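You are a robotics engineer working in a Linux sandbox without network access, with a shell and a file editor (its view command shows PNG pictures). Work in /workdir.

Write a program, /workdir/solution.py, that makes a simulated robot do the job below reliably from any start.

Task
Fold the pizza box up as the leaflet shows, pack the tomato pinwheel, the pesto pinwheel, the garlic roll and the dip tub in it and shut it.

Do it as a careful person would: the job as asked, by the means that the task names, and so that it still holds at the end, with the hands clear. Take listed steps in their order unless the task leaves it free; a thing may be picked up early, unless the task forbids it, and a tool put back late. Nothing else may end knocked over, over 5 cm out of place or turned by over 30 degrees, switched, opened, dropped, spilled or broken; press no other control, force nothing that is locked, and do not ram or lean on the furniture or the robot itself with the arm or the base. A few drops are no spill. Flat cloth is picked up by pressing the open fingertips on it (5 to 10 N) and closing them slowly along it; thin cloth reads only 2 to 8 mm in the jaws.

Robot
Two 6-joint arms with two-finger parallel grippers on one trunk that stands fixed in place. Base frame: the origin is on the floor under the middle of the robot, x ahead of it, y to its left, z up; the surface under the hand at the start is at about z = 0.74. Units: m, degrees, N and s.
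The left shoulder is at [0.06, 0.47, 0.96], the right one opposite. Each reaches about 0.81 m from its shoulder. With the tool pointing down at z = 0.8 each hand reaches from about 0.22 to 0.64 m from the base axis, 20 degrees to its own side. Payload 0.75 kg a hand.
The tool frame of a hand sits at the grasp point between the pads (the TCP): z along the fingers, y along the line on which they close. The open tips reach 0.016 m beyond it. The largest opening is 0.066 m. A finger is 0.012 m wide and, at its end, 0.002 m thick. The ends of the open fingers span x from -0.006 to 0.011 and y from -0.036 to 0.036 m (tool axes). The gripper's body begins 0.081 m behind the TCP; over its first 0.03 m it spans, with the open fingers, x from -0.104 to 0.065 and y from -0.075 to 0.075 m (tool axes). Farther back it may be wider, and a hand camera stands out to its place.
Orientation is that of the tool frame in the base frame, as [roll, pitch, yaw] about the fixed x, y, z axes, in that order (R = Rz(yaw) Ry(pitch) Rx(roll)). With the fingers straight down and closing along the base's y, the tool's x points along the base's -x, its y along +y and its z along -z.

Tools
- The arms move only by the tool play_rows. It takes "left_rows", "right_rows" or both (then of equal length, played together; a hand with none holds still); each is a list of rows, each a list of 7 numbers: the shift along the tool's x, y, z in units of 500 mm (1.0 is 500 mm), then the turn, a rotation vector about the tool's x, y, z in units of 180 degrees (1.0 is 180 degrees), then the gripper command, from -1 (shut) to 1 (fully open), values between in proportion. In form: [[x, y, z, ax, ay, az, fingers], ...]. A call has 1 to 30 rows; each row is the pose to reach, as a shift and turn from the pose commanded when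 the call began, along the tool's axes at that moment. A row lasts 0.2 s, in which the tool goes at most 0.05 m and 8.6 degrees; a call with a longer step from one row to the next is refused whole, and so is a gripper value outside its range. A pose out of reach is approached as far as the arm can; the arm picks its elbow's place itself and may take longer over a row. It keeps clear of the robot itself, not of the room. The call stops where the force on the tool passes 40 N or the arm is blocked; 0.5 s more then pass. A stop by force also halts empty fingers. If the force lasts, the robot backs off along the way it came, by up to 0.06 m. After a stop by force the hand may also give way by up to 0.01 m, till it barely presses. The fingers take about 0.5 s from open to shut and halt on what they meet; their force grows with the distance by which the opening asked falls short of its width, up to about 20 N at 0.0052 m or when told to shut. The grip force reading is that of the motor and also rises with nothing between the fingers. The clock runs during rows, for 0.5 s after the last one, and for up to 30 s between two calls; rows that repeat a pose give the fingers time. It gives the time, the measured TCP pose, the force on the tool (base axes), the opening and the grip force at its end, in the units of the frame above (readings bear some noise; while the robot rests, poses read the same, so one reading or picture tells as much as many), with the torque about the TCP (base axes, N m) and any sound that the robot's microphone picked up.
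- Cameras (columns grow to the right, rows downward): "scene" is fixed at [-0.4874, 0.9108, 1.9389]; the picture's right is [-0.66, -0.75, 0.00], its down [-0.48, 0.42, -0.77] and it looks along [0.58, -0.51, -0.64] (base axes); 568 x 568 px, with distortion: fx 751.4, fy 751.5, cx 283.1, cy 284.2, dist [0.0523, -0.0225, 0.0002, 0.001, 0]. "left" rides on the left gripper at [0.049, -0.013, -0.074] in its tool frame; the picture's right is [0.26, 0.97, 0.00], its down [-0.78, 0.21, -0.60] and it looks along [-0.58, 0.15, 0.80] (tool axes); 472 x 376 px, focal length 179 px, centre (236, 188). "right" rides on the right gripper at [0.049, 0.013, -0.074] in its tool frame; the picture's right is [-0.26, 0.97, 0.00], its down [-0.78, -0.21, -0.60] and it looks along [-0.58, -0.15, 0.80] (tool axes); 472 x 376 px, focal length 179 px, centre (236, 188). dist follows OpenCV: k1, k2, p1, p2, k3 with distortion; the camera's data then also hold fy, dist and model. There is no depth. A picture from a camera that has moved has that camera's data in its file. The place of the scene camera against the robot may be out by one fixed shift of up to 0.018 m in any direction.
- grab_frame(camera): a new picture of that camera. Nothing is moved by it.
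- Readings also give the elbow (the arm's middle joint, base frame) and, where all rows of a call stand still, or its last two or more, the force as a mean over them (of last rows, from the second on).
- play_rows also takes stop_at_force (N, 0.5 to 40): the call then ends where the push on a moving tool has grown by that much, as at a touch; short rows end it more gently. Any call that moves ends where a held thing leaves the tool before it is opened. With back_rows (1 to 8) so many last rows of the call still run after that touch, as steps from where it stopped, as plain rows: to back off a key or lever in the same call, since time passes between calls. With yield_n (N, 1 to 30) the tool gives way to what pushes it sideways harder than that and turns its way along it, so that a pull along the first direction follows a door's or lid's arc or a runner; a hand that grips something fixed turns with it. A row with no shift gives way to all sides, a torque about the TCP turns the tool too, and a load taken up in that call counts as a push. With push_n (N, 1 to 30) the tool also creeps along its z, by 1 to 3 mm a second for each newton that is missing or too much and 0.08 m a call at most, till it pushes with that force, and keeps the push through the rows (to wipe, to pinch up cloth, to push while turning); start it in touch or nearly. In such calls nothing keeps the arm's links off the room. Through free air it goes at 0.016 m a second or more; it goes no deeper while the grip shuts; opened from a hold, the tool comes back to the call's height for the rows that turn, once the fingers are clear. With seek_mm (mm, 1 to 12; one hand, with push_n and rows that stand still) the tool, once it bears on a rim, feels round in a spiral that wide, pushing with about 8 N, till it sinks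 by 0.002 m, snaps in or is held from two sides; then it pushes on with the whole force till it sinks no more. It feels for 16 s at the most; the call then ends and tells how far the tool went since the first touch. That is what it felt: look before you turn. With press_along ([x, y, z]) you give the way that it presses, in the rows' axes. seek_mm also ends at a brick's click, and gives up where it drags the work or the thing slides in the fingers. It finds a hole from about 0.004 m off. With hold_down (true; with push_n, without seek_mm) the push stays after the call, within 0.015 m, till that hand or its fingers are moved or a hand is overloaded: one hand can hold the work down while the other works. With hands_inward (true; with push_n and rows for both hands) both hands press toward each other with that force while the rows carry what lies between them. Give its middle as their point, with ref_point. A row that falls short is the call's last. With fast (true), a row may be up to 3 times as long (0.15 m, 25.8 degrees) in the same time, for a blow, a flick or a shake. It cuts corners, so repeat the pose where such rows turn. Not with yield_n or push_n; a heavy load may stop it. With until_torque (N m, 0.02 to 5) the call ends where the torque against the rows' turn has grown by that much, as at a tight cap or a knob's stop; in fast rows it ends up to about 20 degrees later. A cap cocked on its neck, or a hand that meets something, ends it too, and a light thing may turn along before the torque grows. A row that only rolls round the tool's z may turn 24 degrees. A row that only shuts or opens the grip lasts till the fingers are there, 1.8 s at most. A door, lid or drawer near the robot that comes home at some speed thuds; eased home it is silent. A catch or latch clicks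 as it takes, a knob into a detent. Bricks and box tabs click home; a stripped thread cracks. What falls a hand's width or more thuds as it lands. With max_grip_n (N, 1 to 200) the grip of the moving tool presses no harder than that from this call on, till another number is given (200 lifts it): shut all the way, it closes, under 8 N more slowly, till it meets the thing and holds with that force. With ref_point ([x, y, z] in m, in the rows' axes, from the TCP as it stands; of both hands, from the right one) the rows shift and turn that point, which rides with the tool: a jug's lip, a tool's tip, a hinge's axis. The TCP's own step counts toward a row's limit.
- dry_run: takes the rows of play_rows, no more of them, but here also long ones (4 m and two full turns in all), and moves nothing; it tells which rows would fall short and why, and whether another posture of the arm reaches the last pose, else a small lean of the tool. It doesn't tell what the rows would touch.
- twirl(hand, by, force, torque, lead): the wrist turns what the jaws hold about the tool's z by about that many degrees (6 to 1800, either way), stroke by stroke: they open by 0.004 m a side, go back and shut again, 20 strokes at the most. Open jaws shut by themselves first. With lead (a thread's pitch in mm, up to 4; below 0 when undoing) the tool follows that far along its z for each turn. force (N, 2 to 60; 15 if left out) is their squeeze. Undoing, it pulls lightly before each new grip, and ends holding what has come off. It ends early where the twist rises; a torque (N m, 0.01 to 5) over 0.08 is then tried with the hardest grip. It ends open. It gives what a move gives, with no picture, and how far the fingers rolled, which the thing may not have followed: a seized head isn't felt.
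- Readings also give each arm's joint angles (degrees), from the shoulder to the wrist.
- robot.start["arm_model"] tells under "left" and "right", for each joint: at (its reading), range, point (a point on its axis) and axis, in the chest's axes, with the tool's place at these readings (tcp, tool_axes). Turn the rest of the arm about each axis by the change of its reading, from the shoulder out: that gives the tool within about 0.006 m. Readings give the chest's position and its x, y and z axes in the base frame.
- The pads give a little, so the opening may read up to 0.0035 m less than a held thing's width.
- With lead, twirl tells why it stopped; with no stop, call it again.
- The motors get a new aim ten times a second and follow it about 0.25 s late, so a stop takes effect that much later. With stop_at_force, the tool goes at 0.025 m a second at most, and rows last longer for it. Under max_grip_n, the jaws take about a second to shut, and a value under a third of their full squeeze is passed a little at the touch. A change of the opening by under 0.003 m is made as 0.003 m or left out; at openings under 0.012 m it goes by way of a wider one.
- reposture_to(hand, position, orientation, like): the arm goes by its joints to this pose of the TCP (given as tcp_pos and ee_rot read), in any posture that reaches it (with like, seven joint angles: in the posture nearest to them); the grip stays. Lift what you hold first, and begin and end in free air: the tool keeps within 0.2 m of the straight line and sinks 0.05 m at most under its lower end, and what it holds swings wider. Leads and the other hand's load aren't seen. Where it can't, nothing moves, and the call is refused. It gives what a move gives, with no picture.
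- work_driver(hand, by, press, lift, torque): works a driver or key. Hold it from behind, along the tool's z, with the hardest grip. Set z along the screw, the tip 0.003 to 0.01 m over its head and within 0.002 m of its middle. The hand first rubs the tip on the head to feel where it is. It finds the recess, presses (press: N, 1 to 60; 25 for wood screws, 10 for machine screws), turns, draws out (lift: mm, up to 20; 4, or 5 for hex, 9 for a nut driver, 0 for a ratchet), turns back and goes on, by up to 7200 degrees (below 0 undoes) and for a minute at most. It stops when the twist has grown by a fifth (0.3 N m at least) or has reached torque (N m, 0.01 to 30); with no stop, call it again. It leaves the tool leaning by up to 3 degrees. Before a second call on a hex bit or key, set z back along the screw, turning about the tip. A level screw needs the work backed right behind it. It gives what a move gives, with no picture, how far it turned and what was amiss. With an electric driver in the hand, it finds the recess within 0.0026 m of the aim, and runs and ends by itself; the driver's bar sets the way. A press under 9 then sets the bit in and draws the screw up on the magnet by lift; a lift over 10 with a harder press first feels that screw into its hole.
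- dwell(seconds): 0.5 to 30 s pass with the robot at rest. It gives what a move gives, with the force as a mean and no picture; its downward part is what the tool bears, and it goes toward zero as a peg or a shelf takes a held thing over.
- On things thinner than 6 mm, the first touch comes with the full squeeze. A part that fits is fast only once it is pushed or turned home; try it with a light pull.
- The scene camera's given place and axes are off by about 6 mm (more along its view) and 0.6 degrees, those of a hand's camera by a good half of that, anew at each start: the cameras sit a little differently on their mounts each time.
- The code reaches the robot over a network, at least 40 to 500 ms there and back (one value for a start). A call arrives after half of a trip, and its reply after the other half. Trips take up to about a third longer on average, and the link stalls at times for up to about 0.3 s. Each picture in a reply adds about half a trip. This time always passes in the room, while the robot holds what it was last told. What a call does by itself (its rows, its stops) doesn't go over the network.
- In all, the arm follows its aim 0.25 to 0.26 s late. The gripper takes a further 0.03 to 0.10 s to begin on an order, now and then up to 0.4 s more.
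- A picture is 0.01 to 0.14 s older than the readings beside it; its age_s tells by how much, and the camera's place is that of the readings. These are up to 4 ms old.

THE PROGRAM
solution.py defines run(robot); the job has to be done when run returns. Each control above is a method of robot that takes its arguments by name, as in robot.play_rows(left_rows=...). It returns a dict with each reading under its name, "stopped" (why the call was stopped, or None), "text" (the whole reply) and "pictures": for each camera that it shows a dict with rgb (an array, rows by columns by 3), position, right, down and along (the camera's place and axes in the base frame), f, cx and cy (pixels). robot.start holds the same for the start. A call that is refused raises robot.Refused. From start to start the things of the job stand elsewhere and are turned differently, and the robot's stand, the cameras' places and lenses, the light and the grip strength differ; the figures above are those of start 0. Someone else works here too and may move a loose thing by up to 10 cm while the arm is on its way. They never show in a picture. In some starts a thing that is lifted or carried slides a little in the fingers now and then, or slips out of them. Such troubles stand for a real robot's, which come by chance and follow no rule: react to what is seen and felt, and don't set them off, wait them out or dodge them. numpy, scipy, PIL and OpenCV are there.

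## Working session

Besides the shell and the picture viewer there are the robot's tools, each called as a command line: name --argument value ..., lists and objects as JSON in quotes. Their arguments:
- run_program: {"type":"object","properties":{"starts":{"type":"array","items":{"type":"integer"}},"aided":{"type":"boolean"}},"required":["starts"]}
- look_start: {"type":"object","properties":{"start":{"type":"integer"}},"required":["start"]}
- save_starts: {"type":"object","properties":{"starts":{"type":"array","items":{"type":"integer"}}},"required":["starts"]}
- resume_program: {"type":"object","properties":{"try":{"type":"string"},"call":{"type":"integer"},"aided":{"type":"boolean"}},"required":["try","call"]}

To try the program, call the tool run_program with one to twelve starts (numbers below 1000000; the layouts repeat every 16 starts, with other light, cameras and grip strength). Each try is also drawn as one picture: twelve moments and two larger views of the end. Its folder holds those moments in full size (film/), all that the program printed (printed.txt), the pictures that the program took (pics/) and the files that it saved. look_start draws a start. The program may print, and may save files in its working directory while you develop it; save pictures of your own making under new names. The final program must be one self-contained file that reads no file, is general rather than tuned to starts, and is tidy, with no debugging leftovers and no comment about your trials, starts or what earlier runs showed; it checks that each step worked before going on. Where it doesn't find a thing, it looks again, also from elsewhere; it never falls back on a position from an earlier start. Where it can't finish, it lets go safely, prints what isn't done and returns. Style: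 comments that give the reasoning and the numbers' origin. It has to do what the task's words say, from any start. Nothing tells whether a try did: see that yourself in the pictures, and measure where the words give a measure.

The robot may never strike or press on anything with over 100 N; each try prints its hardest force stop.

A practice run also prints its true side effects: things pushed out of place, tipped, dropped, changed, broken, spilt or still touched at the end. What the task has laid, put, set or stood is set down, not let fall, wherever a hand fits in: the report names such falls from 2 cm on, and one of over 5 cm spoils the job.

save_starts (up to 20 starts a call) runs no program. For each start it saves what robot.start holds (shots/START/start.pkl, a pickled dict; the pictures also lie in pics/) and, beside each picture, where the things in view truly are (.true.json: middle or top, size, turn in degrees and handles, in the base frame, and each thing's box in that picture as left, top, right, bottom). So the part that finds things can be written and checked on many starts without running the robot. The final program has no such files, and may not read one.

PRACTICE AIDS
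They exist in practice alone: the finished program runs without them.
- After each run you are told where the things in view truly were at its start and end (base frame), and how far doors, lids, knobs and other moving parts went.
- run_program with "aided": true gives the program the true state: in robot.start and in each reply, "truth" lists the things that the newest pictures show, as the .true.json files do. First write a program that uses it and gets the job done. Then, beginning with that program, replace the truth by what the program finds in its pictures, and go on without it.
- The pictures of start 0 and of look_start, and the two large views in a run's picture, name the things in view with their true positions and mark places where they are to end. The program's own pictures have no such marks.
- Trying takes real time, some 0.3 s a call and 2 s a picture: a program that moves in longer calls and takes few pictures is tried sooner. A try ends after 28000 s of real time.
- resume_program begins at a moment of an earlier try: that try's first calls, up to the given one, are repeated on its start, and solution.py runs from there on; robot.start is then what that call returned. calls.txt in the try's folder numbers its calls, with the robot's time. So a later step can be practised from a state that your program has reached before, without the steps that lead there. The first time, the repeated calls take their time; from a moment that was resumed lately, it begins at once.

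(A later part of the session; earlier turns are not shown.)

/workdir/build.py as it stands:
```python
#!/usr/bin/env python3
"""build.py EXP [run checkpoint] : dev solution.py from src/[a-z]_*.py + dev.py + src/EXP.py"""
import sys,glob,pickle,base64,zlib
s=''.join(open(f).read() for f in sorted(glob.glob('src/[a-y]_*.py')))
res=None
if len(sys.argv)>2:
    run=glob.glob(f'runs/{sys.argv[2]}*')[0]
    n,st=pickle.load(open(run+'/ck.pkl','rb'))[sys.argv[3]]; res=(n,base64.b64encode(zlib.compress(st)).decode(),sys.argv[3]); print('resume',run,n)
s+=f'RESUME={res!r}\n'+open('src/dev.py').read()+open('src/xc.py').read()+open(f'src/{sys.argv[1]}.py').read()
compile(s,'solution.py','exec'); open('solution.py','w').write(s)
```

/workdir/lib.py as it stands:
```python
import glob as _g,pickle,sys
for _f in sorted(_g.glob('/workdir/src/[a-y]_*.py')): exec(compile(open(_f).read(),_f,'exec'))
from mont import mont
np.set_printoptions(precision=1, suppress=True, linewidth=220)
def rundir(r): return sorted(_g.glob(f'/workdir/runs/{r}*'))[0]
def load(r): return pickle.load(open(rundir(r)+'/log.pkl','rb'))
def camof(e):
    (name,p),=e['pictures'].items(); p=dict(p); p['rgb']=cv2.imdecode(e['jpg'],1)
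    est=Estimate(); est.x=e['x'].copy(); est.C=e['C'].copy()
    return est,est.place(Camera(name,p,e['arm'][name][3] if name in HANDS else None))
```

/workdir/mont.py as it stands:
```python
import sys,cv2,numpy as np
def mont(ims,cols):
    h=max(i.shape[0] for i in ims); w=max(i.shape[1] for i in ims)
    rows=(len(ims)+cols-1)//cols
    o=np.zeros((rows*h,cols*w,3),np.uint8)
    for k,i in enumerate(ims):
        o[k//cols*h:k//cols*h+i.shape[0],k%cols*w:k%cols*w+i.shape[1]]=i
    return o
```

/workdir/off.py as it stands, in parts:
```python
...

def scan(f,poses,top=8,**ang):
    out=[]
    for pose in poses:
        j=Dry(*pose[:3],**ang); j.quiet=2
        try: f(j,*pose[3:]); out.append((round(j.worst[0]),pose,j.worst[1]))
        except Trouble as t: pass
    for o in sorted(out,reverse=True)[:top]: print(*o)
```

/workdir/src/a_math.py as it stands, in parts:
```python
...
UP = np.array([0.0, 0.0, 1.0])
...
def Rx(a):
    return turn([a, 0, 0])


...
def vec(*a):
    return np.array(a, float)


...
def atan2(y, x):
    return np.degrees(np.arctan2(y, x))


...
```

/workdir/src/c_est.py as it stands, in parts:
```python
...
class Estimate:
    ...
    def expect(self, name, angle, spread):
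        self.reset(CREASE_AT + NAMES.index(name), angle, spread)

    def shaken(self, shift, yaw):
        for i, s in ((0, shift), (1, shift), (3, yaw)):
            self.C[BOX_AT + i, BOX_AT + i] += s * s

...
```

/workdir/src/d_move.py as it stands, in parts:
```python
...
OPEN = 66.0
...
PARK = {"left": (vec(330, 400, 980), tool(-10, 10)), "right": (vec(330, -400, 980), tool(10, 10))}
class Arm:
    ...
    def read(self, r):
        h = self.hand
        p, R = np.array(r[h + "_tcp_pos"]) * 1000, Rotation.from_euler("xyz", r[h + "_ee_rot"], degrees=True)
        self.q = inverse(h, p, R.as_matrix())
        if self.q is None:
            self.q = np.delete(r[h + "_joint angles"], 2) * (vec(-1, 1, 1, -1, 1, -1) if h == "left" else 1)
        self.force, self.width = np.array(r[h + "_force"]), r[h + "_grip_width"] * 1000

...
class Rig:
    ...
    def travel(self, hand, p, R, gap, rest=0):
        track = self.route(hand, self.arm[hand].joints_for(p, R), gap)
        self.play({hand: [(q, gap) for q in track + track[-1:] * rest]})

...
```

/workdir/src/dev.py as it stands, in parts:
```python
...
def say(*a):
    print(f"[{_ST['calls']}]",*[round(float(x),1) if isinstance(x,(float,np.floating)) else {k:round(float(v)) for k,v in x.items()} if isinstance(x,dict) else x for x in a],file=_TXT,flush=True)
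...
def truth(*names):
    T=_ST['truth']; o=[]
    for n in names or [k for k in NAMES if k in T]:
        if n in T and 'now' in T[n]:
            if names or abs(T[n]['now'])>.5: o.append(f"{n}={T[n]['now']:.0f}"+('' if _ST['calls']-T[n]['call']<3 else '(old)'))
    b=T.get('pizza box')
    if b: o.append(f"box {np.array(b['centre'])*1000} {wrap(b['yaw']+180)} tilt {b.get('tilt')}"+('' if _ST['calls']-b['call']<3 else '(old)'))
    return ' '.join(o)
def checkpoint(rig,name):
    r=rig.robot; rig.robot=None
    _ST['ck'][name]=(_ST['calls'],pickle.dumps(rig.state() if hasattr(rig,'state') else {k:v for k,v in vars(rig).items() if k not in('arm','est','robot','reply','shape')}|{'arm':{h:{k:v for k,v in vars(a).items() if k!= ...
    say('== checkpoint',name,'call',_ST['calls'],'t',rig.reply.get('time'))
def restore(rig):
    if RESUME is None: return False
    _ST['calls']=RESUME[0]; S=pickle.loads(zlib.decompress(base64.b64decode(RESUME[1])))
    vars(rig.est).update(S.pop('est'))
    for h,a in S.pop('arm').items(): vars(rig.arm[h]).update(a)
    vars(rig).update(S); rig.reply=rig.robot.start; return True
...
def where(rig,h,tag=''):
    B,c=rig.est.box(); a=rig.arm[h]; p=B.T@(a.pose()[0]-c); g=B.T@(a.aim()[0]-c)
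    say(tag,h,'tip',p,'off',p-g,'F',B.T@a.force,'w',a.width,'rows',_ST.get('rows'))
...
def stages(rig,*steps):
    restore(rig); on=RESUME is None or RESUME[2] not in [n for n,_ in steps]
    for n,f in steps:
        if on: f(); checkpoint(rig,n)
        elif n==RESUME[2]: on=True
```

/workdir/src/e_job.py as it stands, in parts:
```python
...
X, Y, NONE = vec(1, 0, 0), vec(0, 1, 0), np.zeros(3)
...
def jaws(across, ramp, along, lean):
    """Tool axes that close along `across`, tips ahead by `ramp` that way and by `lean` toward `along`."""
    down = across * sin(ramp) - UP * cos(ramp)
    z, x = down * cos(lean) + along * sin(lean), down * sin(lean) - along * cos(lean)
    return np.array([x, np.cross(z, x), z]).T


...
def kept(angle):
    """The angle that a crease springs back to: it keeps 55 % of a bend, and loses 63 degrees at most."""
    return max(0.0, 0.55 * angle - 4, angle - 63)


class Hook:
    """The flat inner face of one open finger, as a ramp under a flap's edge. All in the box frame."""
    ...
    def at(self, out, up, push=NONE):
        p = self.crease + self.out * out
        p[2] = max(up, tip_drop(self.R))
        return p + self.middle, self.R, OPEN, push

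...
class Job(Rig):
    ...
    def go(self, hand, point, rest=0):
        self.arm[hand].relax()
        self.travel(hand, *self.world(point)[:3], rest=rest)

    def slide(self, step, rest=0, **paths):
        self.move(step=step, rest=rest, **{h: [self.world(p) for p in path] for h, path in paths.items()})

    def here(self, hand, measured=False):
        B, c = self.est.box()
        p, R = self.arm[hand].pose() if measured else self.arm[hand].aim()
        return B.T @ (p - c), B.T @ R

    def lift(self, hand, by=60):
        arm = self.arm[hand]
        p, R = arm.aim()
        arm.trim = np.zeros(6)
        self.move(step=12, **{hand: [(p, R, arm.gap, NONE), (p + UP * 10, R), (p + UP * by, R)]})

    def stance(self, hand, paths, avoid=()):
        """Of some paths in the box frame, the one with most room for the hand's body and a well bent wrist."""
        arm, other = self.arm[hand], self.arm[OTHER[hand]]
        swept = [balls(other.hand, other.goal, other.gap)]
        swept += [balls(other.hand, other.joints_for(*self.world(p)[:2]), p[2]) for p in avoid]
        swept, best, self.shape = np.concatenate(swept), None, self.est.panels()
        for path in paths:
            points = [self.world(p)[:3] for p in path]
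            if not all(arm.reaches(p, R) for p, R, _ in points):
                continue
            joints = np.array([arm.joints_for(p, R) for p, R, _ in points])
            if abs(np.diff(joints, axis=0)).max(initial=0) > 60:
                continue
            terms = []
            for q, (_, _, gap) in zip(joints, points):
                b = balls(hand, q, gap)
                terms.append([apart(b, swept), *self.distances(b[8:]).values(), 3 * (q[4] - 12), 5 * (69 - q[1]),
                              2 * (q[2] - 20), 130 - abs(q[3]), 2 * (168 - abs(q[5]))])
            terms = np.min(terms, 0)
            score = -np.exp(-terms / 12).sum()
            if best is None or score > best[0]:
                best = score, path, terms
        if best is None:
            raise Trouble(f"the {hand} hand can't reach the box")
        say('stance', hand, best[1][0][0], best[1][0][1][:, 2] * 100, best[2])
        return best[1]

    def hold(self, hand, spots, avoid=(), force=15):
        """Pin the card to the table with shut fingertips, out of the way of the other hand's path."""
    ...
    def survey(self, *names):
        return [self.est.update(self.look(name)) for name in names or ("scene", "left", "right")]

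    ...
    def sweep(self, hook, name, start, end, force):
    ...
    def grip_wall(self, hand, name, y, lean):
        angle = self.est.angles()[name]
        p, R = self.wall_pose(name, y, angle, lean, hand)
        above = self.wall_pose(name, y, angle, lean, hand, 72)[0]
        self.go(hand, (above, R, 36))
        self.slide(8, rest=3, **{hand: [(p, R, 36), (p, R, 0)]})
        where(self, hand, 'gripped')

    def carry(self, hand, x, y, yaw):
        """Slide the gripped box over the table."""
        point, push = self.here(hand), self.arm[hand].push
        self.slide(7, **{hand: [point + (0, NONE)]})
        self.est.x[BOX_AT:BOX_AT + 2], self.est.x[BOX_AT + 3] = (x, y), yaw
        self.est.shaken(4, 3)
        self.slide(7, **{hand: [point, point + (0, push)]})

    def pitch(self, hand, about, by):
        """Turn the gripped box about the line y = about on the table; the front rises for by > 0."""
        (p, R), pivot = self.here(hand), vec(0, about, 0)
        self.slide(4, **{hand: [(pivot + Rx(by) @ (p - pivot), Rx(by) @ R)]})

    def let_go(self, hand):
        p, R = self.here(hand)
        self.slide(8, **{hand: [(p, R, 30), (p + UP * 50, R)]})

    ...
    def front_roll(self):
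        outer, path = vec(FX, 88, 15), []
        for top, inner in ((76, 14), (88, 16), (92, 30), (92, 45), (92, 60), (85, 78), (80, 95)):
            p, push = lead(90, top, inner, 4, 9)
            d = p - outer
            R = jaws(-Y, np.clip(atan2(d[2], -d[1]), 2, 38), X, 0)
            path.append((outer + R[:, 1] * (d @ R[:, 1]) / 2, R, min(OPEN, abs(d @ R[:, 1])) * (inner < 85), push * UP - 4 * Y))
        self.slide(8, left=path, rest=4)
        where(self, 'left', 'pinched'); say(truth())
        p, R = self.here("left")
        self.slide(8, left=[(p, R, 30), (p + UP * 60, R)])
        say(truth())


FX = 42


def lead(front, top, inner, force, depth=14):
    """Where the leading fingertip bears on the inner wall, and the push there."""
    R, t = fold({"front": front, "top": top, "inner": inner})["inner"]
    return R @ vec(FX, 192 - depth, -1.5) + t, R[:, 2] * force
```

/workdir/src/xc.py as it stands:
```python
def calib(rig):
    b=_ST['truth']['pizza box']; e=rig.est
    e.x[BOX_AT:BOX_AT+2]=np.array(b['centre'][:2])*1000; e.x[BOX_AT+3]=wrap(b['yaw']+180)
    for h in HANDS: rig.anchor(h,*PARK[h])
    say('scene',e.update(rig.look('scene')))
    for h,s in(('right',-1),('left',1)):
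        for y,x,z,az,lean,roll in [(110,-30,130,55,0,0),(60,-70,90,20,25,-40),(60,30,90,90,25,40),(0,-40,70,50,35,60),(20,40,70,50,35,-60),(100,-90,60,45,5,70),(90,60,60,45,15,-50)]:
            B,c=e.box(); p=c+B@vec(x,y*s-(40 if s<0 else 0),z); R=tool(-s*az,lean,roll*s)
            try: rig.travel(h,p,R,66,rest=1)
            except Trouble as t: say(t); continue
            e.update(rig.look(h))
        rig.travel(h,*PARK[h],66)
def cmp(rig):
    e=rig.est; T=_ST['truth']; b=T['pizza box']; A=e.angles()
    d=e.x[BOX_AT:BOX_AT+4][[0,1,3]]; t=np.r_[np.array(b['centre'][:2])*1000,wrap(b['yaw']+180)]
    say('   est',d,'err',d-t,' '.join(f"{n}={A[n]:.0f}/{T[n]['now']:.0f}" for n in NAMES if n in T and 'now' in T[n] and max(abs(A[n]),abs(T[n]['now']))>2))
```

```bash
cd /workdir && cat > src/x3.py <<'E'
def main(robot):
    j=_ST['rig']=Job(robot); restore(j)
    outer, path = vec(FX, 88, 15), []
    for top, inner in ((76, 14), (88, 16), (92, 30), (92, 45), (92, 60), (85, 78), (80, 95)):
        p, push = lead(90, top, inner, 4, 9)
        d = p - outer
        R = jaws(-Y, np.clip(atan2(d[2], -d[1]), 2, 38), X, 0)
        path.append((outer + R[:, 1] * (d @ R[:, 1]) / 2, R, min(OPEN, abs(d @ R[:, 1])) * (inner < 85), push * UP - 4 * Y))
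    j.slide(8, left=path, rest=4)
    checkpoint(j,'jam')
    def rep(t): where(j,'left',t); say(truth('front','top','inner'), j.reply['left_grip_force'])
    rep('jam')
    p,R=j.here('left')
    for a in (4,8,12,16,8,0,-6):
        j.slide(3,left=[(p,Rx(-a)@R)],rest=2); rep(a)
    j.slide(5,left=[(p+vec(0,-8,0),R,32)],rest=1); rep('open')
    j.slide(3,left=[(p+vec(0,-8,-9),R,32,-8*UP)],rest=1); rep('down')
    j.slide(8,left=[(p+vec(0,0,-9),R,0,-4*UP)],rest=5); rep('shut')
    j.slide(8, left=[(p, R, 30,NONE), (p + UP * 60, R)]); say(truth())
E
./build.py x3 025 over
```

```text
resume runs/025_start13 163
```

resume_program --try "runs/025_start13" --call 163 --aided true

```text
start 13: the program ran to its end; ended at 367 s after 12 calls; force stops 0; side effects: pizza box left side is still touched; picture: runs/026_start13/film.png
truly, at the start (base frame, m): pizza box middle [0.416, -0.017, 0.741], turned -172.0 degrees; tomato pinwheel middle [0.354, 0.251, 0.764], turned -53.0 degrees; pizza box inside top [0.416, -0.019, 0.743], turned -172.0 degrees; pesto pinwheel middle [0.406, 0.321, 0.764], turned 77.0 degrees; garlic roll middle [0.473, 0.264, 0.767], turned -83.0 degrees; dip tub middle [0.523, 0.335, 0.767], turned -83.0 degrees; serving board middle [0.437, 0.293, 0.746], turned -83.0 degrees; pizza box right side middle [0.31, -0.032, 0.741], turned to 0.0 degrees (shut 90.0, open 0.0); pizza box right front ear middle [0.294, 0.079, 0.741], turned to -0.0 degrees (shut 90.0, open 0.0); pizza box right back ear middle [0.327, -0.142, 0.741], turned to 0.0 degrees (shut 90.0, open 0.0); pizza box front wall middle [0.399, 0.094, 0.741], turned to -0.0 degrees (shut 90.0, open 0.0); pizza box back wall middle [0.432, -0.127, 0.741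], turned to -0.0 degrees (shut 90.0, open 0.0); pizza box wall top middle [0.395, 0.122, 0.741], turned to -0.0 degrees (shut 90.0, open 0.0); pizza box inner wall middle [0.391, 0.149, 0.741], turned to 0.0 degrees (shut 90.0, open 0.0); pizza box right lid wing middle [0.353, -0.25, 0.741], turned to 0.0 degrees (shut 90.0, open 0.0); pizza box left side middle [0.521, -0.001, 0.741], turned to 0.0 degrees (shut 90.0, open 0.0)
truly, at the end (base frame, m): pizza box middle [0.382, -0.087, 0.742], turned -165.0 degrees; tomato pinwheel middle [0.354, 0.251, 0.764], turned -53.0 degrees; pizza box inside top [0.382, -0.088, 0.743], turned -165.0 degrees; pesto pinwheel middle [0.406, 0.321, 0.764], turned 77.0 degrees; garlic roll middle [0.473, 0.264, 0.767], turned -83.0 degrees; dip tub middle [0.523, 0.335, 0.767], turned -83.0 degrees; pizza box left back ear middle [0.457, -0.158, 0.766], turned to 79.4 degrees (shut 90.0, open 0.0); pizza box left side middle [0.46, -0.065, 0.767], turned to 90.5 degrees (shut 90.0, open 0.0); pizza box wall top middle [0.36, -0.006, 0.792], turned to 78.8 degrees (shut 90.0, open 0.0); pizza box left front ear middle [0.41, 0.008, 0.766], turned to 89.6 degrees (shut 90.0, open 0.0); pizza box inner wall middle [0.361, -0.01, 0.768], turned to 100.2 degrees (shut 90.0, open 0.0); pizza box front wall middle [0.359, -0.003, 0.767], turned to 89.5 degrees (shut 90.0, open 0.0); pizza box back wall middle [0.412, -0.194, 0.742], turned to -0.1 degrees (shut 90.0, open 0.0); pizza box right front ear middle [0.309, -0.02, 0.767], turned to 89.6 degrees (shut 90.0, open 0.0); pizza box right back ear middle [0.353, -0.186, 0.767], turned to 81.2 degrees (shut 90.0, open 0.0); pizza box right side middle [0.303, -0.109, 0.767],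 turned to 88.7 degrees (shut 90.0, open 0.0)
truly, parts that move: pizza box right side turns from 90 (shut) to 0 (open) degrees: 0 at the start, 0 to 89.9 on the way, 88.7 at the end; pizza box right front ear turns from 90 (shut) to 0 (open) degrees: -0 at the start, -0 to 106.2 on the way, 89.6 at the end; pizza box right back ear turns from 90 (shut) to 0 (open) degrees: 0 at the start, 0 to 81.3 on the way, 81.2 at the end; pizza box front wall turns from 90 (shut) to 0 (open) degrees: -0 at the start, -0 to 90.6 on the way, 89.5 at the end; pizza box back wall turns from 90 (shut) to 0 (open) degrees: -0 at the start, -0.5 to 0.1 on the way, -0.1 at the end; pizza box wall top turns from 90 (shut) to 0 (open) degrees: -0 at the start, -0 to 94.7 on the way, 78.8 at the end; pizza box inner wall turns from 90 (shut) to 0 (open) degrees: 0 at the start, 0 to 109.2 on the way, 100.2 at the end; pizza box right lid wing turns from 90 (shut) to 0 (open) degrees: 0 at the start, 0 to 0 on the way, 0 at the end
```

```bash
cd /workdir && cat $(ls -d runs/* | tail -1)/log.txt
```

```text
[164] == checkpoint jam call 164 t 344.7
[164] jam left tip [42.7 73.5 21. ] off [ 0.7 -7.1  5.8] F [  5.5 -13.5  -3.6] w 18.9 rows 18
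[164] front=89 top=95 inner=66 box [384. -89. 742.] 16.0 tilt 0 33.6
[165] 4 left tip [43.  75.3 22.1] off [ 1.  -5.3  6.8] F [ 4.1 -9.   0.8] w 14.8 rows 6
[165] front=89 top=78 inner=90 box [384. -90. 741.] 16.0 tilt 0 21.4
[166] 8 left tip [43.3 75.7 22.2] off [ 1.3 -4.8  6.9] F [ 4.2 -7.1  0.6] w 11.7 rows 6
[166] front=90 top=70 inner=105 box [385. -90. 741.] 16.0 tilt 0 33.6
[167] 12 left tip [43.4 75.2 22.3] off [ 1.4 -5.4  7. ] F [  4.3 -10.1   0.1] w 13.0 rows 6
[167] front=90 top=67 inner=107 box [385. -90. 742.] 16.0 tilt 0 33.0
[168] 16 left tip [43.3 74.5 22.6] off [ 1.3 -6.   7.3] F [  4.8 -10.1   0.3] w 14.9 rows 6
[168] front=89 top=61 inner=109 box [385. -90. 742.] 16.0 tilt 0 33.0
[169] 8 left tip [43.4 75.6 21.5] off [ 1.4 -5.   6.3] F [-4.9 17.1  7.6] w 11.7 rows 8
[169] front=90 top=70 inner=105 box [385. -90. 742.] 16.0 tilt 0 33.1
[170] 0 left tip [43.6 76.1 20.7] off [ 1.6 -4.5  5.4] F [-5.1 19.8  6.7] w 9.2 rows 8
[170] front=90 top=70 inner=109 box [386. -91. 742.] 16.0 tilt 0 33.0
[171] -6 left tip [43.8 75.8 20.3] off [ 1.8 -4.8  5.1] F [-5.9 21.6  5.7] w 8.5 rows 7
[171] front=90 top=78 inner=102 box [386. -92. 742.] 16.0 tilt 0 32.8
[172] open left tip [41.5 67.4 18.4] off [-0.4 -5.2  3.1] F [  5.4 -13.8  -1.5] w 32.9 rows 6
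[172] front=90 top=78 inner=102 box [384. -89. 742.] 16.0 tilt 0 0.8
[173] down left tip [40.1 73.5  1.8] off [-1.9  0.9 -4.5] F [-1.   0.8 10.1] w 32.6 rows 5
[173] front=90 top=78 inner=102 box [384. -89. 741.] 16.0 tilt 0 0.3
[174] shut left tip [38.9 81.6  2.1] off [-3.1  1.  -4.2] F [  4.7 -14.4  -0.3] w 8.3 rows 7
[174] front=90 top=79 inner=101 box [382. -87. 742.] 15.0 tilt 0 32.8
[175] front=90 top=79 inner=100 far=90 far front ear=90 far back ear=79 near=89 near front ear=90 near back ear=81 box [382. -87. 742.] 15.0 tilt 0
```

```bash
cd /workdir && python3 - <<'E'
from lib import *
L=load('026')
base=set(L[0])
for e in L: print(e['call'],[ (k,e[k]) for k in e if k not in base])
print([k for k in base])
E
cat > src/x3.py <<'E'
def main(robot):
    j=_ST['rig']=Job(robot); restore(j)
    outer, path = vec(FX, 88, 15), []
    for top, inner in ((76, 14), (88, 16), (92, 30), (92, 45), (92, 60), (85, 78), (80, 95)):
        p, push = lead(90, top, inner, 4, 9)
        d = p - outer
        R = jaws(-Y, np.clip(atan2(d[2], -d[1]), 0, 38), X, 0)
        path.append((outer + R[:, 1] * (d @ R[:, 1]) / 2, R, min(OPEN, abs(d @ R[:, 1])) * (inner < 85), push * UP - 2 * Y))
    j.slide(8, left=path, rest=4)
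    def rep(t): where(j,'left',t); say(truth('front','top','inner'), j.reply['left_grip_force'])
    rep('jam')
    p,R=j.here('left')
    j.slide(3,left=[(p,Rx(-9)@R,0,NONE),(p,Rx(-9)@R),(p,Rx(3)@R)],rest=2); rep('rocked')
    j.slide(8, left=[(p, R, 30,NONE), (p + UP * 55, R)]); rep('free')
    R=jaws(X,0,-Y,15)
    p=vec(0,82,55)
    j.go('left',(p+15*UP,R,0))
    for f in (3,6,10,15,20):
        j.slide(4,left=[(p,R),(p,R,0,-f*UP)],rest=2); rep(f)
    j.lift('left'); rep('end')
    checkpoint(j,'locked')
    say(j.survey()); cmp(j)
E
./build.py x3 025 over
```

```text
164 []
165 []
166 []
167 []
168 []
169 []
170 []
171 []
172 []
173 []
174 []
175 []
['left_force', 'left_torque', 'chest position', 'stopped', 'call', 'right_torque', 'right_grip_force', 'right_mean force', 'right_tcp_pos', 'left_elbow', 'right_force', 'right_elbow', 'right_ee_rot', 'left_grip_width', 'x', 'left_joint angles', 'truth', 'left_tcp_pos', 'right_joint angles', 'left_mean force', 'left_grip_force', 'pictures', 'fn', 'chest axes', 'arm', 'right_grip_width', "left joints allow a turn about the tool's z of", 'left_ee_rot', 'time']
resume runs/025_start13 163
```

resume_program --try "runs/025_start13" --call 163 --aided true

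```text
start 13: the program ran to its end; ended at 366 s after 13 calls; force stops 0; side effects: pizza box left side is still touched; picture: runs/027_start13/film.png
truly, at the start (base frame, m): pizza box middle [0.416, -0.017, 0.741], turned -172.0 degrees; tomato pinwheel middle [0.354, 0.251, 0.764], turned -53.0 degrees; pizza box inside top [0.416, -0.019, 0.743], turned -172.0 degrees; pesto pinwheel middle [0.406, 0.321, 0.764], turned 77.0 degrees; garlic roll middle [0.473, 0.264, 0.767], turned -83.0 degrees; dip tub middle [0.523, 0.335, 0.767], turned -83.0 degrees; serving board middle [0.437, 0.293, 0.746], turned -83.0 degrees; pizza box right side middle [0.31, -0.032, 0.741], turned to 0.0 degrees (shut 90.0, open 0.0); pizza box right front ear middle [0.294, 0.079, 0.741], turned to -0.0 degrees (shut 90.0, open 0.0); pizza box right back ear middle [0.327, -0.142, 0.741], turned to 0.0 degrees (shut 90.0, open 0.0); pizza box front wall middle [0.399, 0.094, 0.741], turned to -0.0 degrees (shut 90.0, open 0.0); pizza box back wall middle [0.432, -0.127, 0.741], turned to -0.0 degrees (shut 90.0, open 0.0); pizza box wall top middle [0.395, 0.122, 0.741], turned to -0.0 degrees (shut 90.0, open 0.0); pizza box inner wall middle [0.391, 0.149, 0.741], turned to 0.0 degrees (shut 90.0, open 0.0); pizza box right lid wing middle [0.353, -0.25, 0.741], turned to 0.0 degrees (shut 90.0, open 0.0); pizza box left side middle [0.521, -0.001, 0.741], turned to 0.0 degrees (shut 90.0, open 0.0)
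truly, at the end (base frame, m): pizza box middle [0.384, -0.088, 0.742], turned -165.0 degrees; tomato pinwheel middle [0.354, 0.251, 0.764], turned -53.0 degrees; pizza box inside top [0.384, -0.09, 0.743], turned -165.0 degrees; pesto pinwheel middle [0.406, 0.321, 0.764], turned 77.0 degrees; garlic roll middle [0.473, 0.264, 0.767], turned -83.0 degrees; dip tub middle [0.523, 0.335, 0.767], turned -83.0 degrees; pizza box left back ear middle [0.459, -0.159, 0.766], turned to 79.5 degrees (shut 90.0, open 0.0); pizza box left side middle [0.462, -0.067, 0.767], turned to 90.5 degrees (shut 90.0, open 0.0); pizza box wall top middle [0.361, -0.007, 0.792], turned to 80.5 degrees (shut 90.0, open 0.0); pizza box inner wall middle [0.362, -0.011, 0.768], turned to 98.5 degrees (shut 90.0, open 0.0); pizza box front wall middle [0.361, -0.004, 0.767], turned to 89.5 degrees (shut 90.0, open 0.0); pizza box back wall middle [0.413, -0.196, 0.742], turned to -0.1 degrees (shut 90.0, open 0.0); pizza box right front ear middle [0.311, -0.022, 0.767], turned to 89.7 degrees (shut 90.0, open 0.0); pizza box right back ear middle [0.354, -0.187, 0.767], turned to 81.3 degrees (shut 90.0, open 0.0); pizza box right side middle [0.304, -0.11, 0.767], turned to 88.7 degrees (shut 90.0, open 0.0); pizza box lid middle [0.441, -0.299, 0.742], turned to 0.1 degrees (shut 90.0, open 0.0)
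truly, parts that move: pizza box right side turns from 90 (shut) to 0 (open) degrees: 0 at the start, 0 to 89.6 on the way, 88.7 at the end; pizza box right front ear turns from 90 (shut) to 0 (open) degrees: -0 at the start, -0 to 106.2 on the way, 89.7 at the end; pizza box right back ear turns from 90 (shut) to 0 (open) degrees: 0 at the start, 0 to 81.3 on the way, 81.3 at the end; pizza box front wall turns from 90 (shut) to 0 (open) degrees: -0 at the start, -0 to 90.6 on the way, 89.5 at the end; pizza box back wall turns from 90 (shut) to 0 (open) degrees: -0 at the start, -0.1 to 1.3 on the way, -0.1 at the end; pizza box wall top turns from 90 (shut) to 0 (open) degrees: -0 at the start, -0 to 92.4 on the way, 80.5 at the end; pizza box inner wall turns from 90 (shut) to 0 (open) degrees: 0 at the start, 0 to 104.5 on the way, 98.5 at the end; pizza box right lid wing turns from 90 (shut) to 0 (open) degrees: 0 at the start, 0 to 0 on the way, 0 at the end
```

```bash
cd /workdir && cat $(ls -d runs/* | tail -1)/log.txt
```

```text
[164] jam left tip [42.3 76.1 23.9] off [ 0.3 -4.4  8.9] F [ 1.1 -1.7 -3.6] w 18.7 rows 18
[164] front=89 top=92 inner=69 box [383. -87. 743.] 16.0 tilt 1 33.6
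[165] rocked left tip [43. 79. 21.] off [ 1.  -1.5  6. ] F [-5.4 17.4  6.9] w 8.5 rows 17
[165] front=90 top=76 inner=104 box [384. -89. 741.] 15.0 tilt 0 32.1
[166] free left tip [43.7 80.7 71.5] off [1.7 0.2 1.5] F [ 0.1 -0.9 -4.4] w 30.2 rows 9
[166] front=90 top=76 inner=103 box [384. -89. 741.] 15.0 tilt 0 0.1
[168] 3 left tip [-0.8 83.8 52.2] off [-0.8  1.8 -2.8] F [ 2.1 -3.5  9.1] w 0.0 rows 8
[168] front=90 top=78 inner=101 box [384. -88. 742.] 15.0 tilt 0 23.7
[169] 6 left tip [-0.9 84.  52.2] off [-0.9  2.  -2.8] F [-0.1  4.6  8.6] w 0.0 rows 5
[169] front=90 top=79 inner=100 box [384. -88. 741.] 15.0 tilt 0 23.5
[170] 10 left tip [-0.9 84.2 52.2] off [-0.9  2.2 -2.8] F [-0.9  1.4 10.9] w 0.0 rows 5
[170] front=90 top=80 inner=99 box [384. -88. 741.] 15.0 tilt 0 22.7
[171] 15 left tip [-1.  84.4 52.1] off [-1.   2.4 -2.9] F [ 3.6 -8.6 19.1] w 0.0 rows 5
[171] front=89 top=80 inner=99 box [384. -88. 742.] 15.0 tilt 0 23.8
[172]    !! play_rows None ['heard: click, click']
[172] 20 left tip [-1.2 84.4 52.3] off [-1.2  2.3 -2.7] F [ 4.  -8.8 21.9] w 0.0 rows 5
[172] front=89 top=80 inner=98 box [384. -88. 742.] 15.0 tilt 0 23.2
[173] end left tip [ -0.6  80.7 117.2] off [-0.6 -1.3  2.2] F [ 0.9 -0.7 -3.2] w 0.0 rows 10
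[173] front=90 top=80 inner=98 box [384. -88. 742.] 15.0 tilt 0 23.4
[173] == checkpoint locked call 173 t 365.6
[176] [(94, 174), (0, 67), (0, 14)]
[176]    est [384.1 -86.8  15.5] err [0.1 1.2 0.5] front=42/90 top=-0/80 inner=-0/98 far=90/90 far front ear=92/90 far back ear=95/80 near=75/89 near front ear=88/90 near back ear=84/81
```

View /workdir/v/l.png

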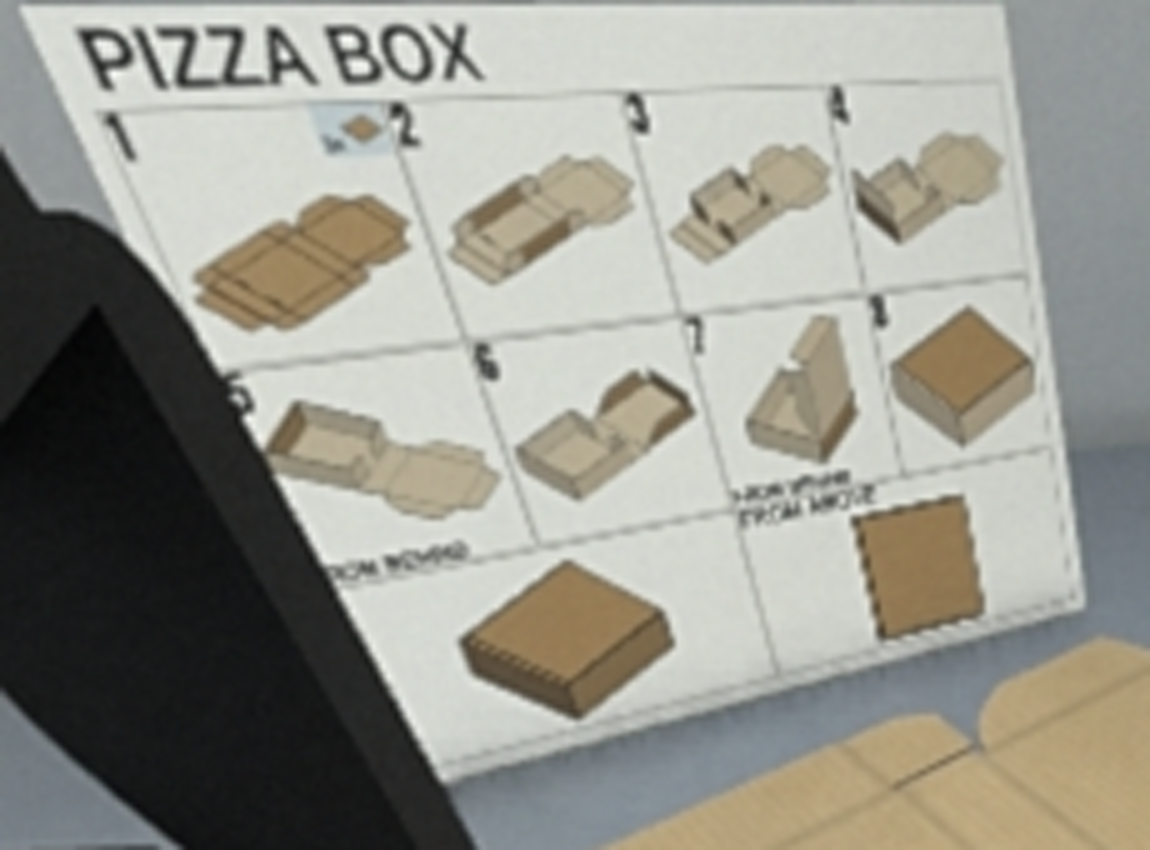

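```bash
cd /workdir && python3 - <<'E'
s=open('src/e_job.py').read()
a=s.index('\n\nFX = 42')
s=s[:a]+'''
    def float_lid(self, x, y, yaw):
        """Tip the tray against the lid, so that the back crease keeps the lid a finger's height off the table."""
        self.carry("left", x, y, yaw)
        self.pitch("left", -86.5, 30); say('tipped', truth('back', 'lid', 'flap'))
        self.pitch("left", -86.5, -30)
        self.let_go("left"); say('floats', truth('back', 'lid', 'flap'))
        self.est.expect("back", 8, 4)

    def lid_flap(self, name, end):
        s = {"far wing": 1, "near wing": -1, "flap": 0}[name]
        if s:
            hooks = [Hook("right", (s * 77.3, -232), s * X, 40.7, 30, Y, lean) for lean in (-30, -15, 0, 15, 30, 45)]
            spots = [(-s * x, y) for x in (10, 35) for y in (-165, -190, -215)]
        else:
            hooks = [Hook("right", (0, -299), -Y, 41.3, 30, X, lean) for lean in (-30, -15, 0, 15, 30)]
            spots = [(0, -170), (0, -190), (0, -210)]
        paths = [[h.at(56, 55), h.at(48, 0)] + h.path(30, end, 0, 4) for h in hooks]
        best = self.stance("right", paths)
        hook = hooks[[p is best for p in paths].index(True)]
        self.go("right", hook.at(56, 65))
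        say(self.survey()); cmp(self)
        self.slide(8, right=[hook.at(55, 35), hook.at(50, 0), hook.at(29, 0)]); say('under', truth('back', name))
        self.est.expect("back", 0, 1)
        self.hold("left", spots, hook.path(20, end))
        self.est.expect(name, 22, 8)
        self.est.shaken(5, 2)
        say(self.survey()); cmp(self)
        self.sweep(hook, name, 22, end, 4.5)
        self.lift("left")
        self.est.expect("back", 8, 4)
'''+s[a:]
s=s.replace("        self.slide(8, left=path, rest=4)\n        where(self, 'left', 'pinched'); say(truth())\n        p, R = self.here(\"left\")\n        self.slide(8, left=[(p, R, 30), (p + UP * 60, R)])\n        say(truth())\n",'''        self.slide(8, left=path, rest=4)
        where(self, 'left', 'pinched'); say(truth())
        p, R = self.here("left")
        self.slide(3, rest=2, left=[(p, Rx(-9) @ R, 0, NONE), (p, Rx(-9) @ R), (p, Rx(3) @ R)])
        self.slide(8, left=[(p, R, 30), (p + UP * 55, R)])
        for name, angle in (("front", 89.5), ("top", 80), ("inner", 99), ("near", 89), ("far front ear", 90), ("near front ear", 90)):
            self.est.expect(name, angle, 0.5)
        p, R = vec(0, 82, 53), jaws(X, 0, -Y, 15)
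        self.go("left", (p + 15 * UP, R, 0))
        self.slide(4, rest=3, left=[(p, R), (p, R, 0, -24 * UP)])
        self.lift("left"); say(truth())
''').replace("np.clip(atan2(d[2], -d[1]), 2, 38)","np.clip(atan2(d[2], -d[1]), 0, 38)").replace("push * UP - 4 * Y","push * UP - 2 * Y")
s=s.replace("return max(0.0, 0.55 * angle - 4, angle - 63)","return max(0.0, 0.55 * angle - 4)")
open('src/e_job.py','w').write(s)
E
cat > t1.py <<'E'
from off import *
import sys
A=dict(far=90,near=90,near_back_ear=81,far_back_ear=81,near_front_ear=90,far_front_ear=90,front=90,top=80,inner=99,back=8)
def wings(j):
    j.lid_flap('far wing',175); j.lid_flap('near wing',175); j.lid_flap('flap',110)
if __name__=='__main__': scan(wings,product((370,400,430),(int(sys.argv[1]),),(0,15,30)),**A)
E
(python3 t1.py 20) > /tmp/b.txt 2>&1 & (python3 t1.py 70) > /tmp/f.txt 2>&1; wait; cat /tmp/b.txt /tmp/f.txt
```

```text
-15 (400, 20, 0) r lid_flap stand=4 body-box=5 q3=150
-25 (370, 20, 0) r lid_flap stand=-25 body-box=5 q3=157
-17 (430, 70, 0) r lid_flap body-box=5 q3=152
-25 (370, 70, 0) r lid_flap stand=-25 arm=-10
```

```bash
cd /workdir && cat > t2.py <<'E'
from t1 import *
name=sys.argv[1]
print(name)
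scan(lambda j: j.lid_flap(name,175 if 'wing' in name else 110),product((370,410,450),(0,60),(-15,0,15,30)),top=12,**A)
E
(python3 t2.py 'far wing'; python3 t2.py flap) > /tmp/b.txt 2>&1 & (python3 t2.py 'near wing') > /tmp/f.txt 2>&1; wait; cat /tmp/b.txt /tmp/f.txt
```

```text
far wing
Traceback (most recent call last):
  File "/workdir/t2.py", line 4, in <module>
    scan(lambda j: j.lid_flap(name,175 if 'wing' in name else 110),product((370,410,450),(0,60),(-15,0,15,30)),top=12,**A)
    ~~~~^^^^^^^^^^^^^^^^^^^^^^^^^^^^^^^^^^^^^^^^^^^^^^^^^^^^^^^^^^^^^^^^^^^^^^^^^^^^^^^^^^^^^^^^^^^^^^^^^^^^^^^^^^^^^^^^^^
TypeError: off.scan() got multiple values for keyword argument 'top'
flap
Traceback (most recent call last):
  File "/workdir/t2.py", line 4, in <module>
    scan(lambda j: j.lid_flap(name,175 if 'wing' in name else 110),product((370,410,450),(0,60),(-15,0,15,30)),top=12,**A)
    ~~~~^^^^^^^^^^^^^^^^^^^^^^^^^^^^^^^^^^^^^^^^^^^^^^^^^^^^^^^^^^^^^^^^^^^^^^^^^^^^^^^^^^^^^^^^^^^^^^^^^^^^^^^^^^^^^^^^^^
TypeError: off.scan() got multiple values for keyword argument 'top'
near wing
Traceback (most recent call last):
  File "/workdir/t2.py", line 4, in <module>
    scan(lambda j: j.lid_flap(name,175 if 'wing' in name else 110),product((370,410,450),(0,60),(-15,0,15,30)),top=12,**A)
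    ~~~~^^^^^^^^^^^^^^^^^^^^^^^^^^^^^^^^^^^^^^^^^^^^^^^^^^^^^^^^^^^^^^^^^^^^^^^^^^^^^^^^^^^^^^^^^^^^^^^^^^^^^^^^^^^^^^^^^^
TypeError: off.scan() got multiple values for keyword argument 'top'
```

```bash
cd /workdir && sed -i 's/def scan(f,poses,top=8,/def scan(f,poses,most=10,/; s/\[:top\]/[:most]/' off.py && sed -i 's/,top=12//' t2.py && export OMP_NUM_THREADS=1 OPENBLAS_NUM_THREADS=1
(python3 t2.py 'far wing'; python3 t2.py flap) > /tmp/b.txt 2>&1 & (python3 t2.py 'near wing') > /tmp/f.txt 2>&1; wait; cat /tmp/b.txt /tmp/f.txt
```

```text
far wing
25 (410, 60, -15) r sweep 
25 (410, 0, -15) r sweep 
25 (370, 60, -15) r sweep 
24 (450, 60, -15) r sweep 
24 (370, 60, 0) r sweep 
21 (370, 0, -15) l lift 
17 (450, 0, -15) l lift 
11 (370, 0, 0) l hold body-box=6
10 (410, 0, 0) l lift body-box=5
5 (410, 60, 0) r lid_flap leaflet=5
flap
23 (450, 60, -15) r lid_flap 
23 (370, 60, 0) r lid_flap 
21 (410, 60, 0) l lift 
21 (410, 60, -15) r lid_flap 
21 (370, 60, -15) r lid_flap 
21 (370, 0, -15) r lid_flap 
19 (370, 60, 15) l lift 
13 (410, 60, 15) l hold body-box=8
10 (410, 0, -15) l hold body-box=5
10 (370, 60, 30) l hold body-box=5
near wing
11 (370, 60, 15) l lift body-box=6
10 (370, 60, 30) l hold body-box=5
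2 (410, 60, 30) l hold body-box=-3
2 (410, 60, 15) l hold body-box=-3
2 (410, 60, 0) r sweep arm=2
2 (370, 0, 30) l hold body-box=-3 q1=67 q4=13
-1 (450, 60, 30) r sweep arm=-1
-1 (450, 60, 0) r sweep arm=-1
-2 (450, 60, -15) r lid_flap stand=-2
-4 (370, 0, 15) l hold body-box=-0 q4=11
```

```bash
cd /workdir && python3 - <<'E'
s=open('src/e_job.py').read()
a=s.index('        if s:\n            hooks ='); b=s.index('        paths = [[h.at(56, 55)')
s=s[:a]+'''        hand = "left" if s < 0 else "right"
        if s:
            hooks = [Hook(hand, (s * 77.3, -225), s * X, 40.7, 30, s * Y, lean) for lean in (0, 15, 30, 40, 50)]
            spots = [(-s * x, y) for x in (20, 40) for y in ((-165, -190, -215) if s > 0 else (-235, -260))]
        else:
            hooks = [Hook(hand, (0, -299), -Y, 41.3, 30, X, lean) for lean in (-30, -15, 0, 15, 30)]
            spots = [(0, -170), (0, -190), (0, -210)]
'''+s[b:]
a=s.index('        paths = [[h.at(56, 55)'); b=s.index('\n\nFX = 42')
s=s[:a]+s[a:b].replace('"right"','hand').replace('"left"','OTHER[hand]').replace('right=[hook.at(55, 35), hook.at(50, 0), hook.at(29, 0)]','**{hand: [hook.at(55, 35), hook.at(50, 0), hook.at(29, 0)]}')+s[b:]
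open('src/e_job.py','w').write(s)
E
cat > t2.py <<'E'
from t1 import *
def f(j):
    j.lid_flap('far wing',175); j.travel('right',*PARK['right'],66);  j.lid_flap('near wing',175); j.travel('left',*PARK['left'],66); j.lid_flap('flap',110)
scan(f,product((420,440,460),(int(sys.argv[1]),),(-15,-8,0)),**A)
E
export OMP_NUM_THREADS=1 OPENBLAS_NUM_THREADS=1
(python3 t2.py 10) > /tmp/b.txt 2>&1 & (python3 t2.py 50) > /tmp/f.txt 2>&1; wait; cat /tmp/b.txt /tmp/f.txt
```

```text
0 (440, 10, -15) l lid_flap q4=12
-5 (420, 10, -15) l lid_flap stand=1 q4=10
-23 (420, 10, -8) l lid_flap stand=9 body-box=10 q4=4 q5=158
14 (440, 50, -8) l lid_flap stand=14
5 (460, 50, -15) l lid_flap q4=14
0 (420, 50, 0) r lid_flap leaflet=0
-1 (440, 50, -15) l lid_flap stand=-1 q4=13
-3 (460, 50, -8) r lid_flap leaflet=-3
-5 (420, 50, -8) l lid_flap stand=-5
-12 (440, 50, 0) r lid_flap leaflet=-12
-21 (420, 50, -15) l lid_flap stand=-21 q4=13
```

```bash
cd /workdir && cat > src/x3.py <<'E'
def main(robot):
    j=_ST['rig']=Job(robot)
    def floats():
        for name, angle in (("front", 89.5), ("top", 80), ("inner", 99), ("near", 89), ("far", 89), ("far front ear", 90), ("near front ear", 90), ("far back ear", 81), ("near back ear", 81)):
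            j.est.expect(name, angle, 0.5)
        j.carry('right',420,-30,0); j.let_go('right'); j.travel('right',*PARK['right'],66)
        say(j.survey()); cmp(j)
        j.grip_wall('left','far',20,45); j.float_lid(440,50,-8)
    def fw(): j.lid_flap('far wing',175); j.travel('right',*PARK['right'],66); say(truth())
    def nw(): j.lid_flap('near wing',175); j.travel('left',*PARK['left'],66); say(truth())
    def fl(): j.lid_flap('flap',108); say(truth())
    stages(j,('floats',floats),('fw',fw),('nw',nw),('flap',fl))
E
./build.py x3 027 locked
```

```text
resume runs/027_start13 173
```

resume_program --try "runs/027_start13" --call 173 --aided true

```text
start 13: the program ran to its end; ended at 389 s after 11 calls; force stops 0; side effects: pizza box left side is still touched; picture: runs/028_start13/film.png
truly, at the start (base frame, m): pizza box middle [0.416, -0.017, 0.741], turned -172.0 degrees; tomato pinwheel middle [0.354, 0.251, 0.764], turned -53.0 degrees; pizza box inside top [0.416, -0.019, 0.743], turned -172.0 degrees; pesto pinwheel middle [0.406, 0.321, 0.764], turned 77.0 degrees; garlic roll middle [0.473, 0.264, 0.767], turned -83.0 degrees; dip tub middle [0.523, 0.335, 0.767], turned -83.0 degrees; serving board middle [0.437, 0.293, 0.746], turned -83.0 degrees; pizza box right side middle [0.31, -0.032, 0.741], turned to 0.0 degrees (shut 90.0, open 0.0); pizza box right front ear middle [0.294, 0.079, 0.741], turned to -0.0 degrees (shut 90.0, open 0.0); pizza box right back ear middle [0.327, -0.142, 0.741], turned to 0.0 degrees (shut 90.0, open 0.0); pizza box front wall middle [0.399, 0.094, 0.741], turned to -0.0 degrees (shut 90.0, open 0.0); pizza box back wall middle [0.432, -0.127, 0.741], turned to -0.0 degrees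 (shut 90.0, open 0.0); pizza box wall top middle [0.395, 0.122, 0.741], turned to -0.0 degrees (shut 90.0, open 0.0); pizza box inner wall middle [0.391, 0.149, 0.741], turned to 0.0 degrees (shut 90.0, open 0.0); pizza box right lid wing middle [0.353, -0.25, 0.741], turned to 0.0 degrees (shut 90.0, open 0.0); pizza box left side middle [0.521, -0.001, 0.741], turned to 0.0 degrees (shut 90.0, open 0.0)
truly, at the end (base frame, m): pizza box middle [0.439, 0.05, 0.744], turned 172.0 degrees; tomato pinwheel middle [0.354, 0.251, 0.764], turned -53.0 degrees; pizza box inside top [0.439, 0.048, 0.745], turned 172.0 degrees; pesto pinwheel middle [0.406, 0.321, 0.764], turned 77.0 degrees; dip tub middle [0.523, 0.335, 0.767], turned -83.0 degrees; pizza box left side middle [0.52, 0.039, 0.767], turned to 91.1 degrees (shut 90.0, open 0.0); pizza box inner wall middle [0.451, 0.129, 0.77], turned to 98.5 degrees (shut 90.0, open 0.0); pizza box wall top middle [0.452, 0.132, 0.794], turned to 80.5 degrees (shut 90.0, open 0.0); pizza box front wall middle [0.452, 0.136, 0.769], turned to 89.5 degrees (shut 90.0, open 0.0); pizza box left back ear middle [0.481, -0.051, 0.767], turned to 67.0 degrees (shut 90.0, open 0.0); pizza box right side middle [0.358, 0.061, 0.771], turned to 88.7 degrees (shut 90.0, open 0.0); pizza box back wall middle [0.423, -0.061, 0.744], turned to 0.5 degrees (shut 90.0, open 0.0); pizza box right back ear middle [0.373, -0.029, 0.77], turned to 81.2 degrees (shut 90.0, open 0.0); leaflet middle [0.73, 0.047, 0.873], turned -86.0 degrees; serving board middle [0.437, 0.293, 0.746], turned -83.0 degrees; pizza box left lid wing middle [0.503, -0.183, 0.742], turned to 0.1 degrees (shut 90.0, open 0.0)
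truly, parts that move: pizza box right side turns from 90 (shut) to 0 (open) degrees: 0 at the start, 0 to 89.6 on the way, 88.7 at the end; pizza box right front ear turns from 90 (shut) to 0 (open) degrees: -0 at the start, -0 to 106.2 on the way, 89.6 at the end; pizza box right back ear turns from 90 (shut) to 0 (open) degrees: 0 at the start, 0 to 81.3 on the way, 81.2 at the end; pizza box front wall turns from 90 (shut) to 0 (open) degrees: -0 at the start, -0 to 90.6 on the way, 89.5 at the end; pizza box back wall turns from 90 (shut) to 0 (open) degrees: -0 at the start, -0.1 to 1.3 on the way, 0.5 at the end; pizza box wall top turns from 90 (shut) to 0 (open) degrees: -0 at the start, -0 to 92.4 on the way, 80.5 at the end; pizza box inner wall turns from 90 (shut) to 0 (open) degrees: 0 at the start, 0 to 104.5 on the way, 98.5 at the end; pizza box right lid wing turns from 90 (shut) to 0 (open) degrees: 0 at the start, 0 to 0.3 on the way, 0.3 at the end
CRASH
```

```bash
cd /workdir && cat $(ls -d runs/* | tail -1)/log.txt
```

```text
[180] [(128, 153), (60, 62), (137, 138)]
[180]    est [420.1 -30.8  -1.2] err [ 2.1  0.2 -0.2] front=89/90 top=80/80 inner=99/98 far=89/92 far front ear=90/90 far back ear=81/67 near=89/89 near front ear=90/90 near back ear=81/81
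[182] gripped left tip [84.9 20.4 30.7] off [ 2.9  0.4 -0.8] F [-2.   2.4  4. ] w 1.8 rows 12
[184] , line 1098, in floats
    j.grip_wall('left','far',20,45); j.float_lid(440,50,-8)
  File "solution.py", line 977, in float_lid
    self.pitch("left", -86.5, 30); say('tipped', truth('back', 'lid', 'flap'))
  File "solution.py", line 865, in pitch
    self.slide(4, **{hand: [(pivot + Rx(by) @ (p - pivot), Rx(by) @ R)]})
  File "solution.py", line 731, in slide
    self.move(step=step, rest=rest, **{h: [self.world(p) for p in path] for h, path in paths.items()})
  File "solution.py", line 595, in move
    tracks = {h: self.track(h, path, step) for h, path in paths.items()}
  File "solution.py", line 585, in track
    rows.append((arm.joints_for(p0 + (p - p0) * k, R0 @ turn(w * k)), gap0 + (gap - gap0) * k,
  File "solution.py", line 499, in joints_for
    raise Trouble(f"the {self.hand} arm can't reach {np.round(p)} {q}")
<run_path>.Trouble: the left arm can't reach [520.  31. 817.] None
```

```bash
cd /workdir && python3 - <<'E'
from lib import *
L=load('028')
for e in L:
    T={t['name']:t for t in e.get('truth',[])}
    g=lambda n:T.get('pizza box '+n,{}).get('now')
    print(e['call'],e['fn'],g('left back ear'),g('left side'),T.get('pizza box',{}).get('centre'),T.get('pizza box',{}).get('yaw'),T.get('pizza box',{}).get('tilt'),e.get('right_tcp_pos'),e.get('right_grip_width'),e.get('right_force'))
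E
```

```text
174 play_rows 79.5 90.5 [0.382, -0.086, 0.744] -165.0 1 [0.4798, -0.117, 0.7887] 0.0018 [-1.5, -0.9, -3.2]
175 play_rows 79.5 90.5 [0.421, -0.029, 0.742] 180.0 0 [0.5084, -0.0846, 0.7855] 0.0018 [1.4, -1.6, 12.5]
176 play_rows 67.0 91.5 [0.418, -0.031, 0.741] 179.0 0 [0.4991, -0.0898, 0.8166] 0.0299 [-0.1, 0.1, -4.3]
177 play_rows 67.0 91.5 [0.418, -0.031, 0.741] 179.0 0 [0.3206, -0.3996, 0.9866] 0.0659 [6.0, 2.7, 0.8]
178 grab_frame 67.0 91.5 [0.418, -0.031, 0.741] 179.0 0 None None None
179 grab_frame 67.0 91.5 [0.418, -0.031, 0.741] 179.0 0 None None None
180 grab_frame 67.0 91.5 [0.418, -0.031, 0.741] 179.0 0 None None None
181 play_rows 67.0 91.5 [0.418, -0.031, 0.741] 179.0 0 [0.3199, -0.4006, 0.9862] 0.0659 [5.4, 1.9, 0.0]
182 play_rows 67.0 91.4 [0.422, -0.031, 0.743] 179.0 1 [0.3194, -0.4009, 0.986] 0.0659 [4.9, 1.5, -0.1]
183 play_rows 67.0 91.3 [0.422, -0.031, 0.743] 179.0 1 [0.3193, -0.4009, 0.9861] 0.0659 [5.1, 1.3, -0.9]
184 play_rows 67.0 91.1 [0.439, 0.05, 0.744] 172.0 1 [0.319, -0.4011, 0.9861] 0.0659 [4.2, 2.1, -0.9]
```

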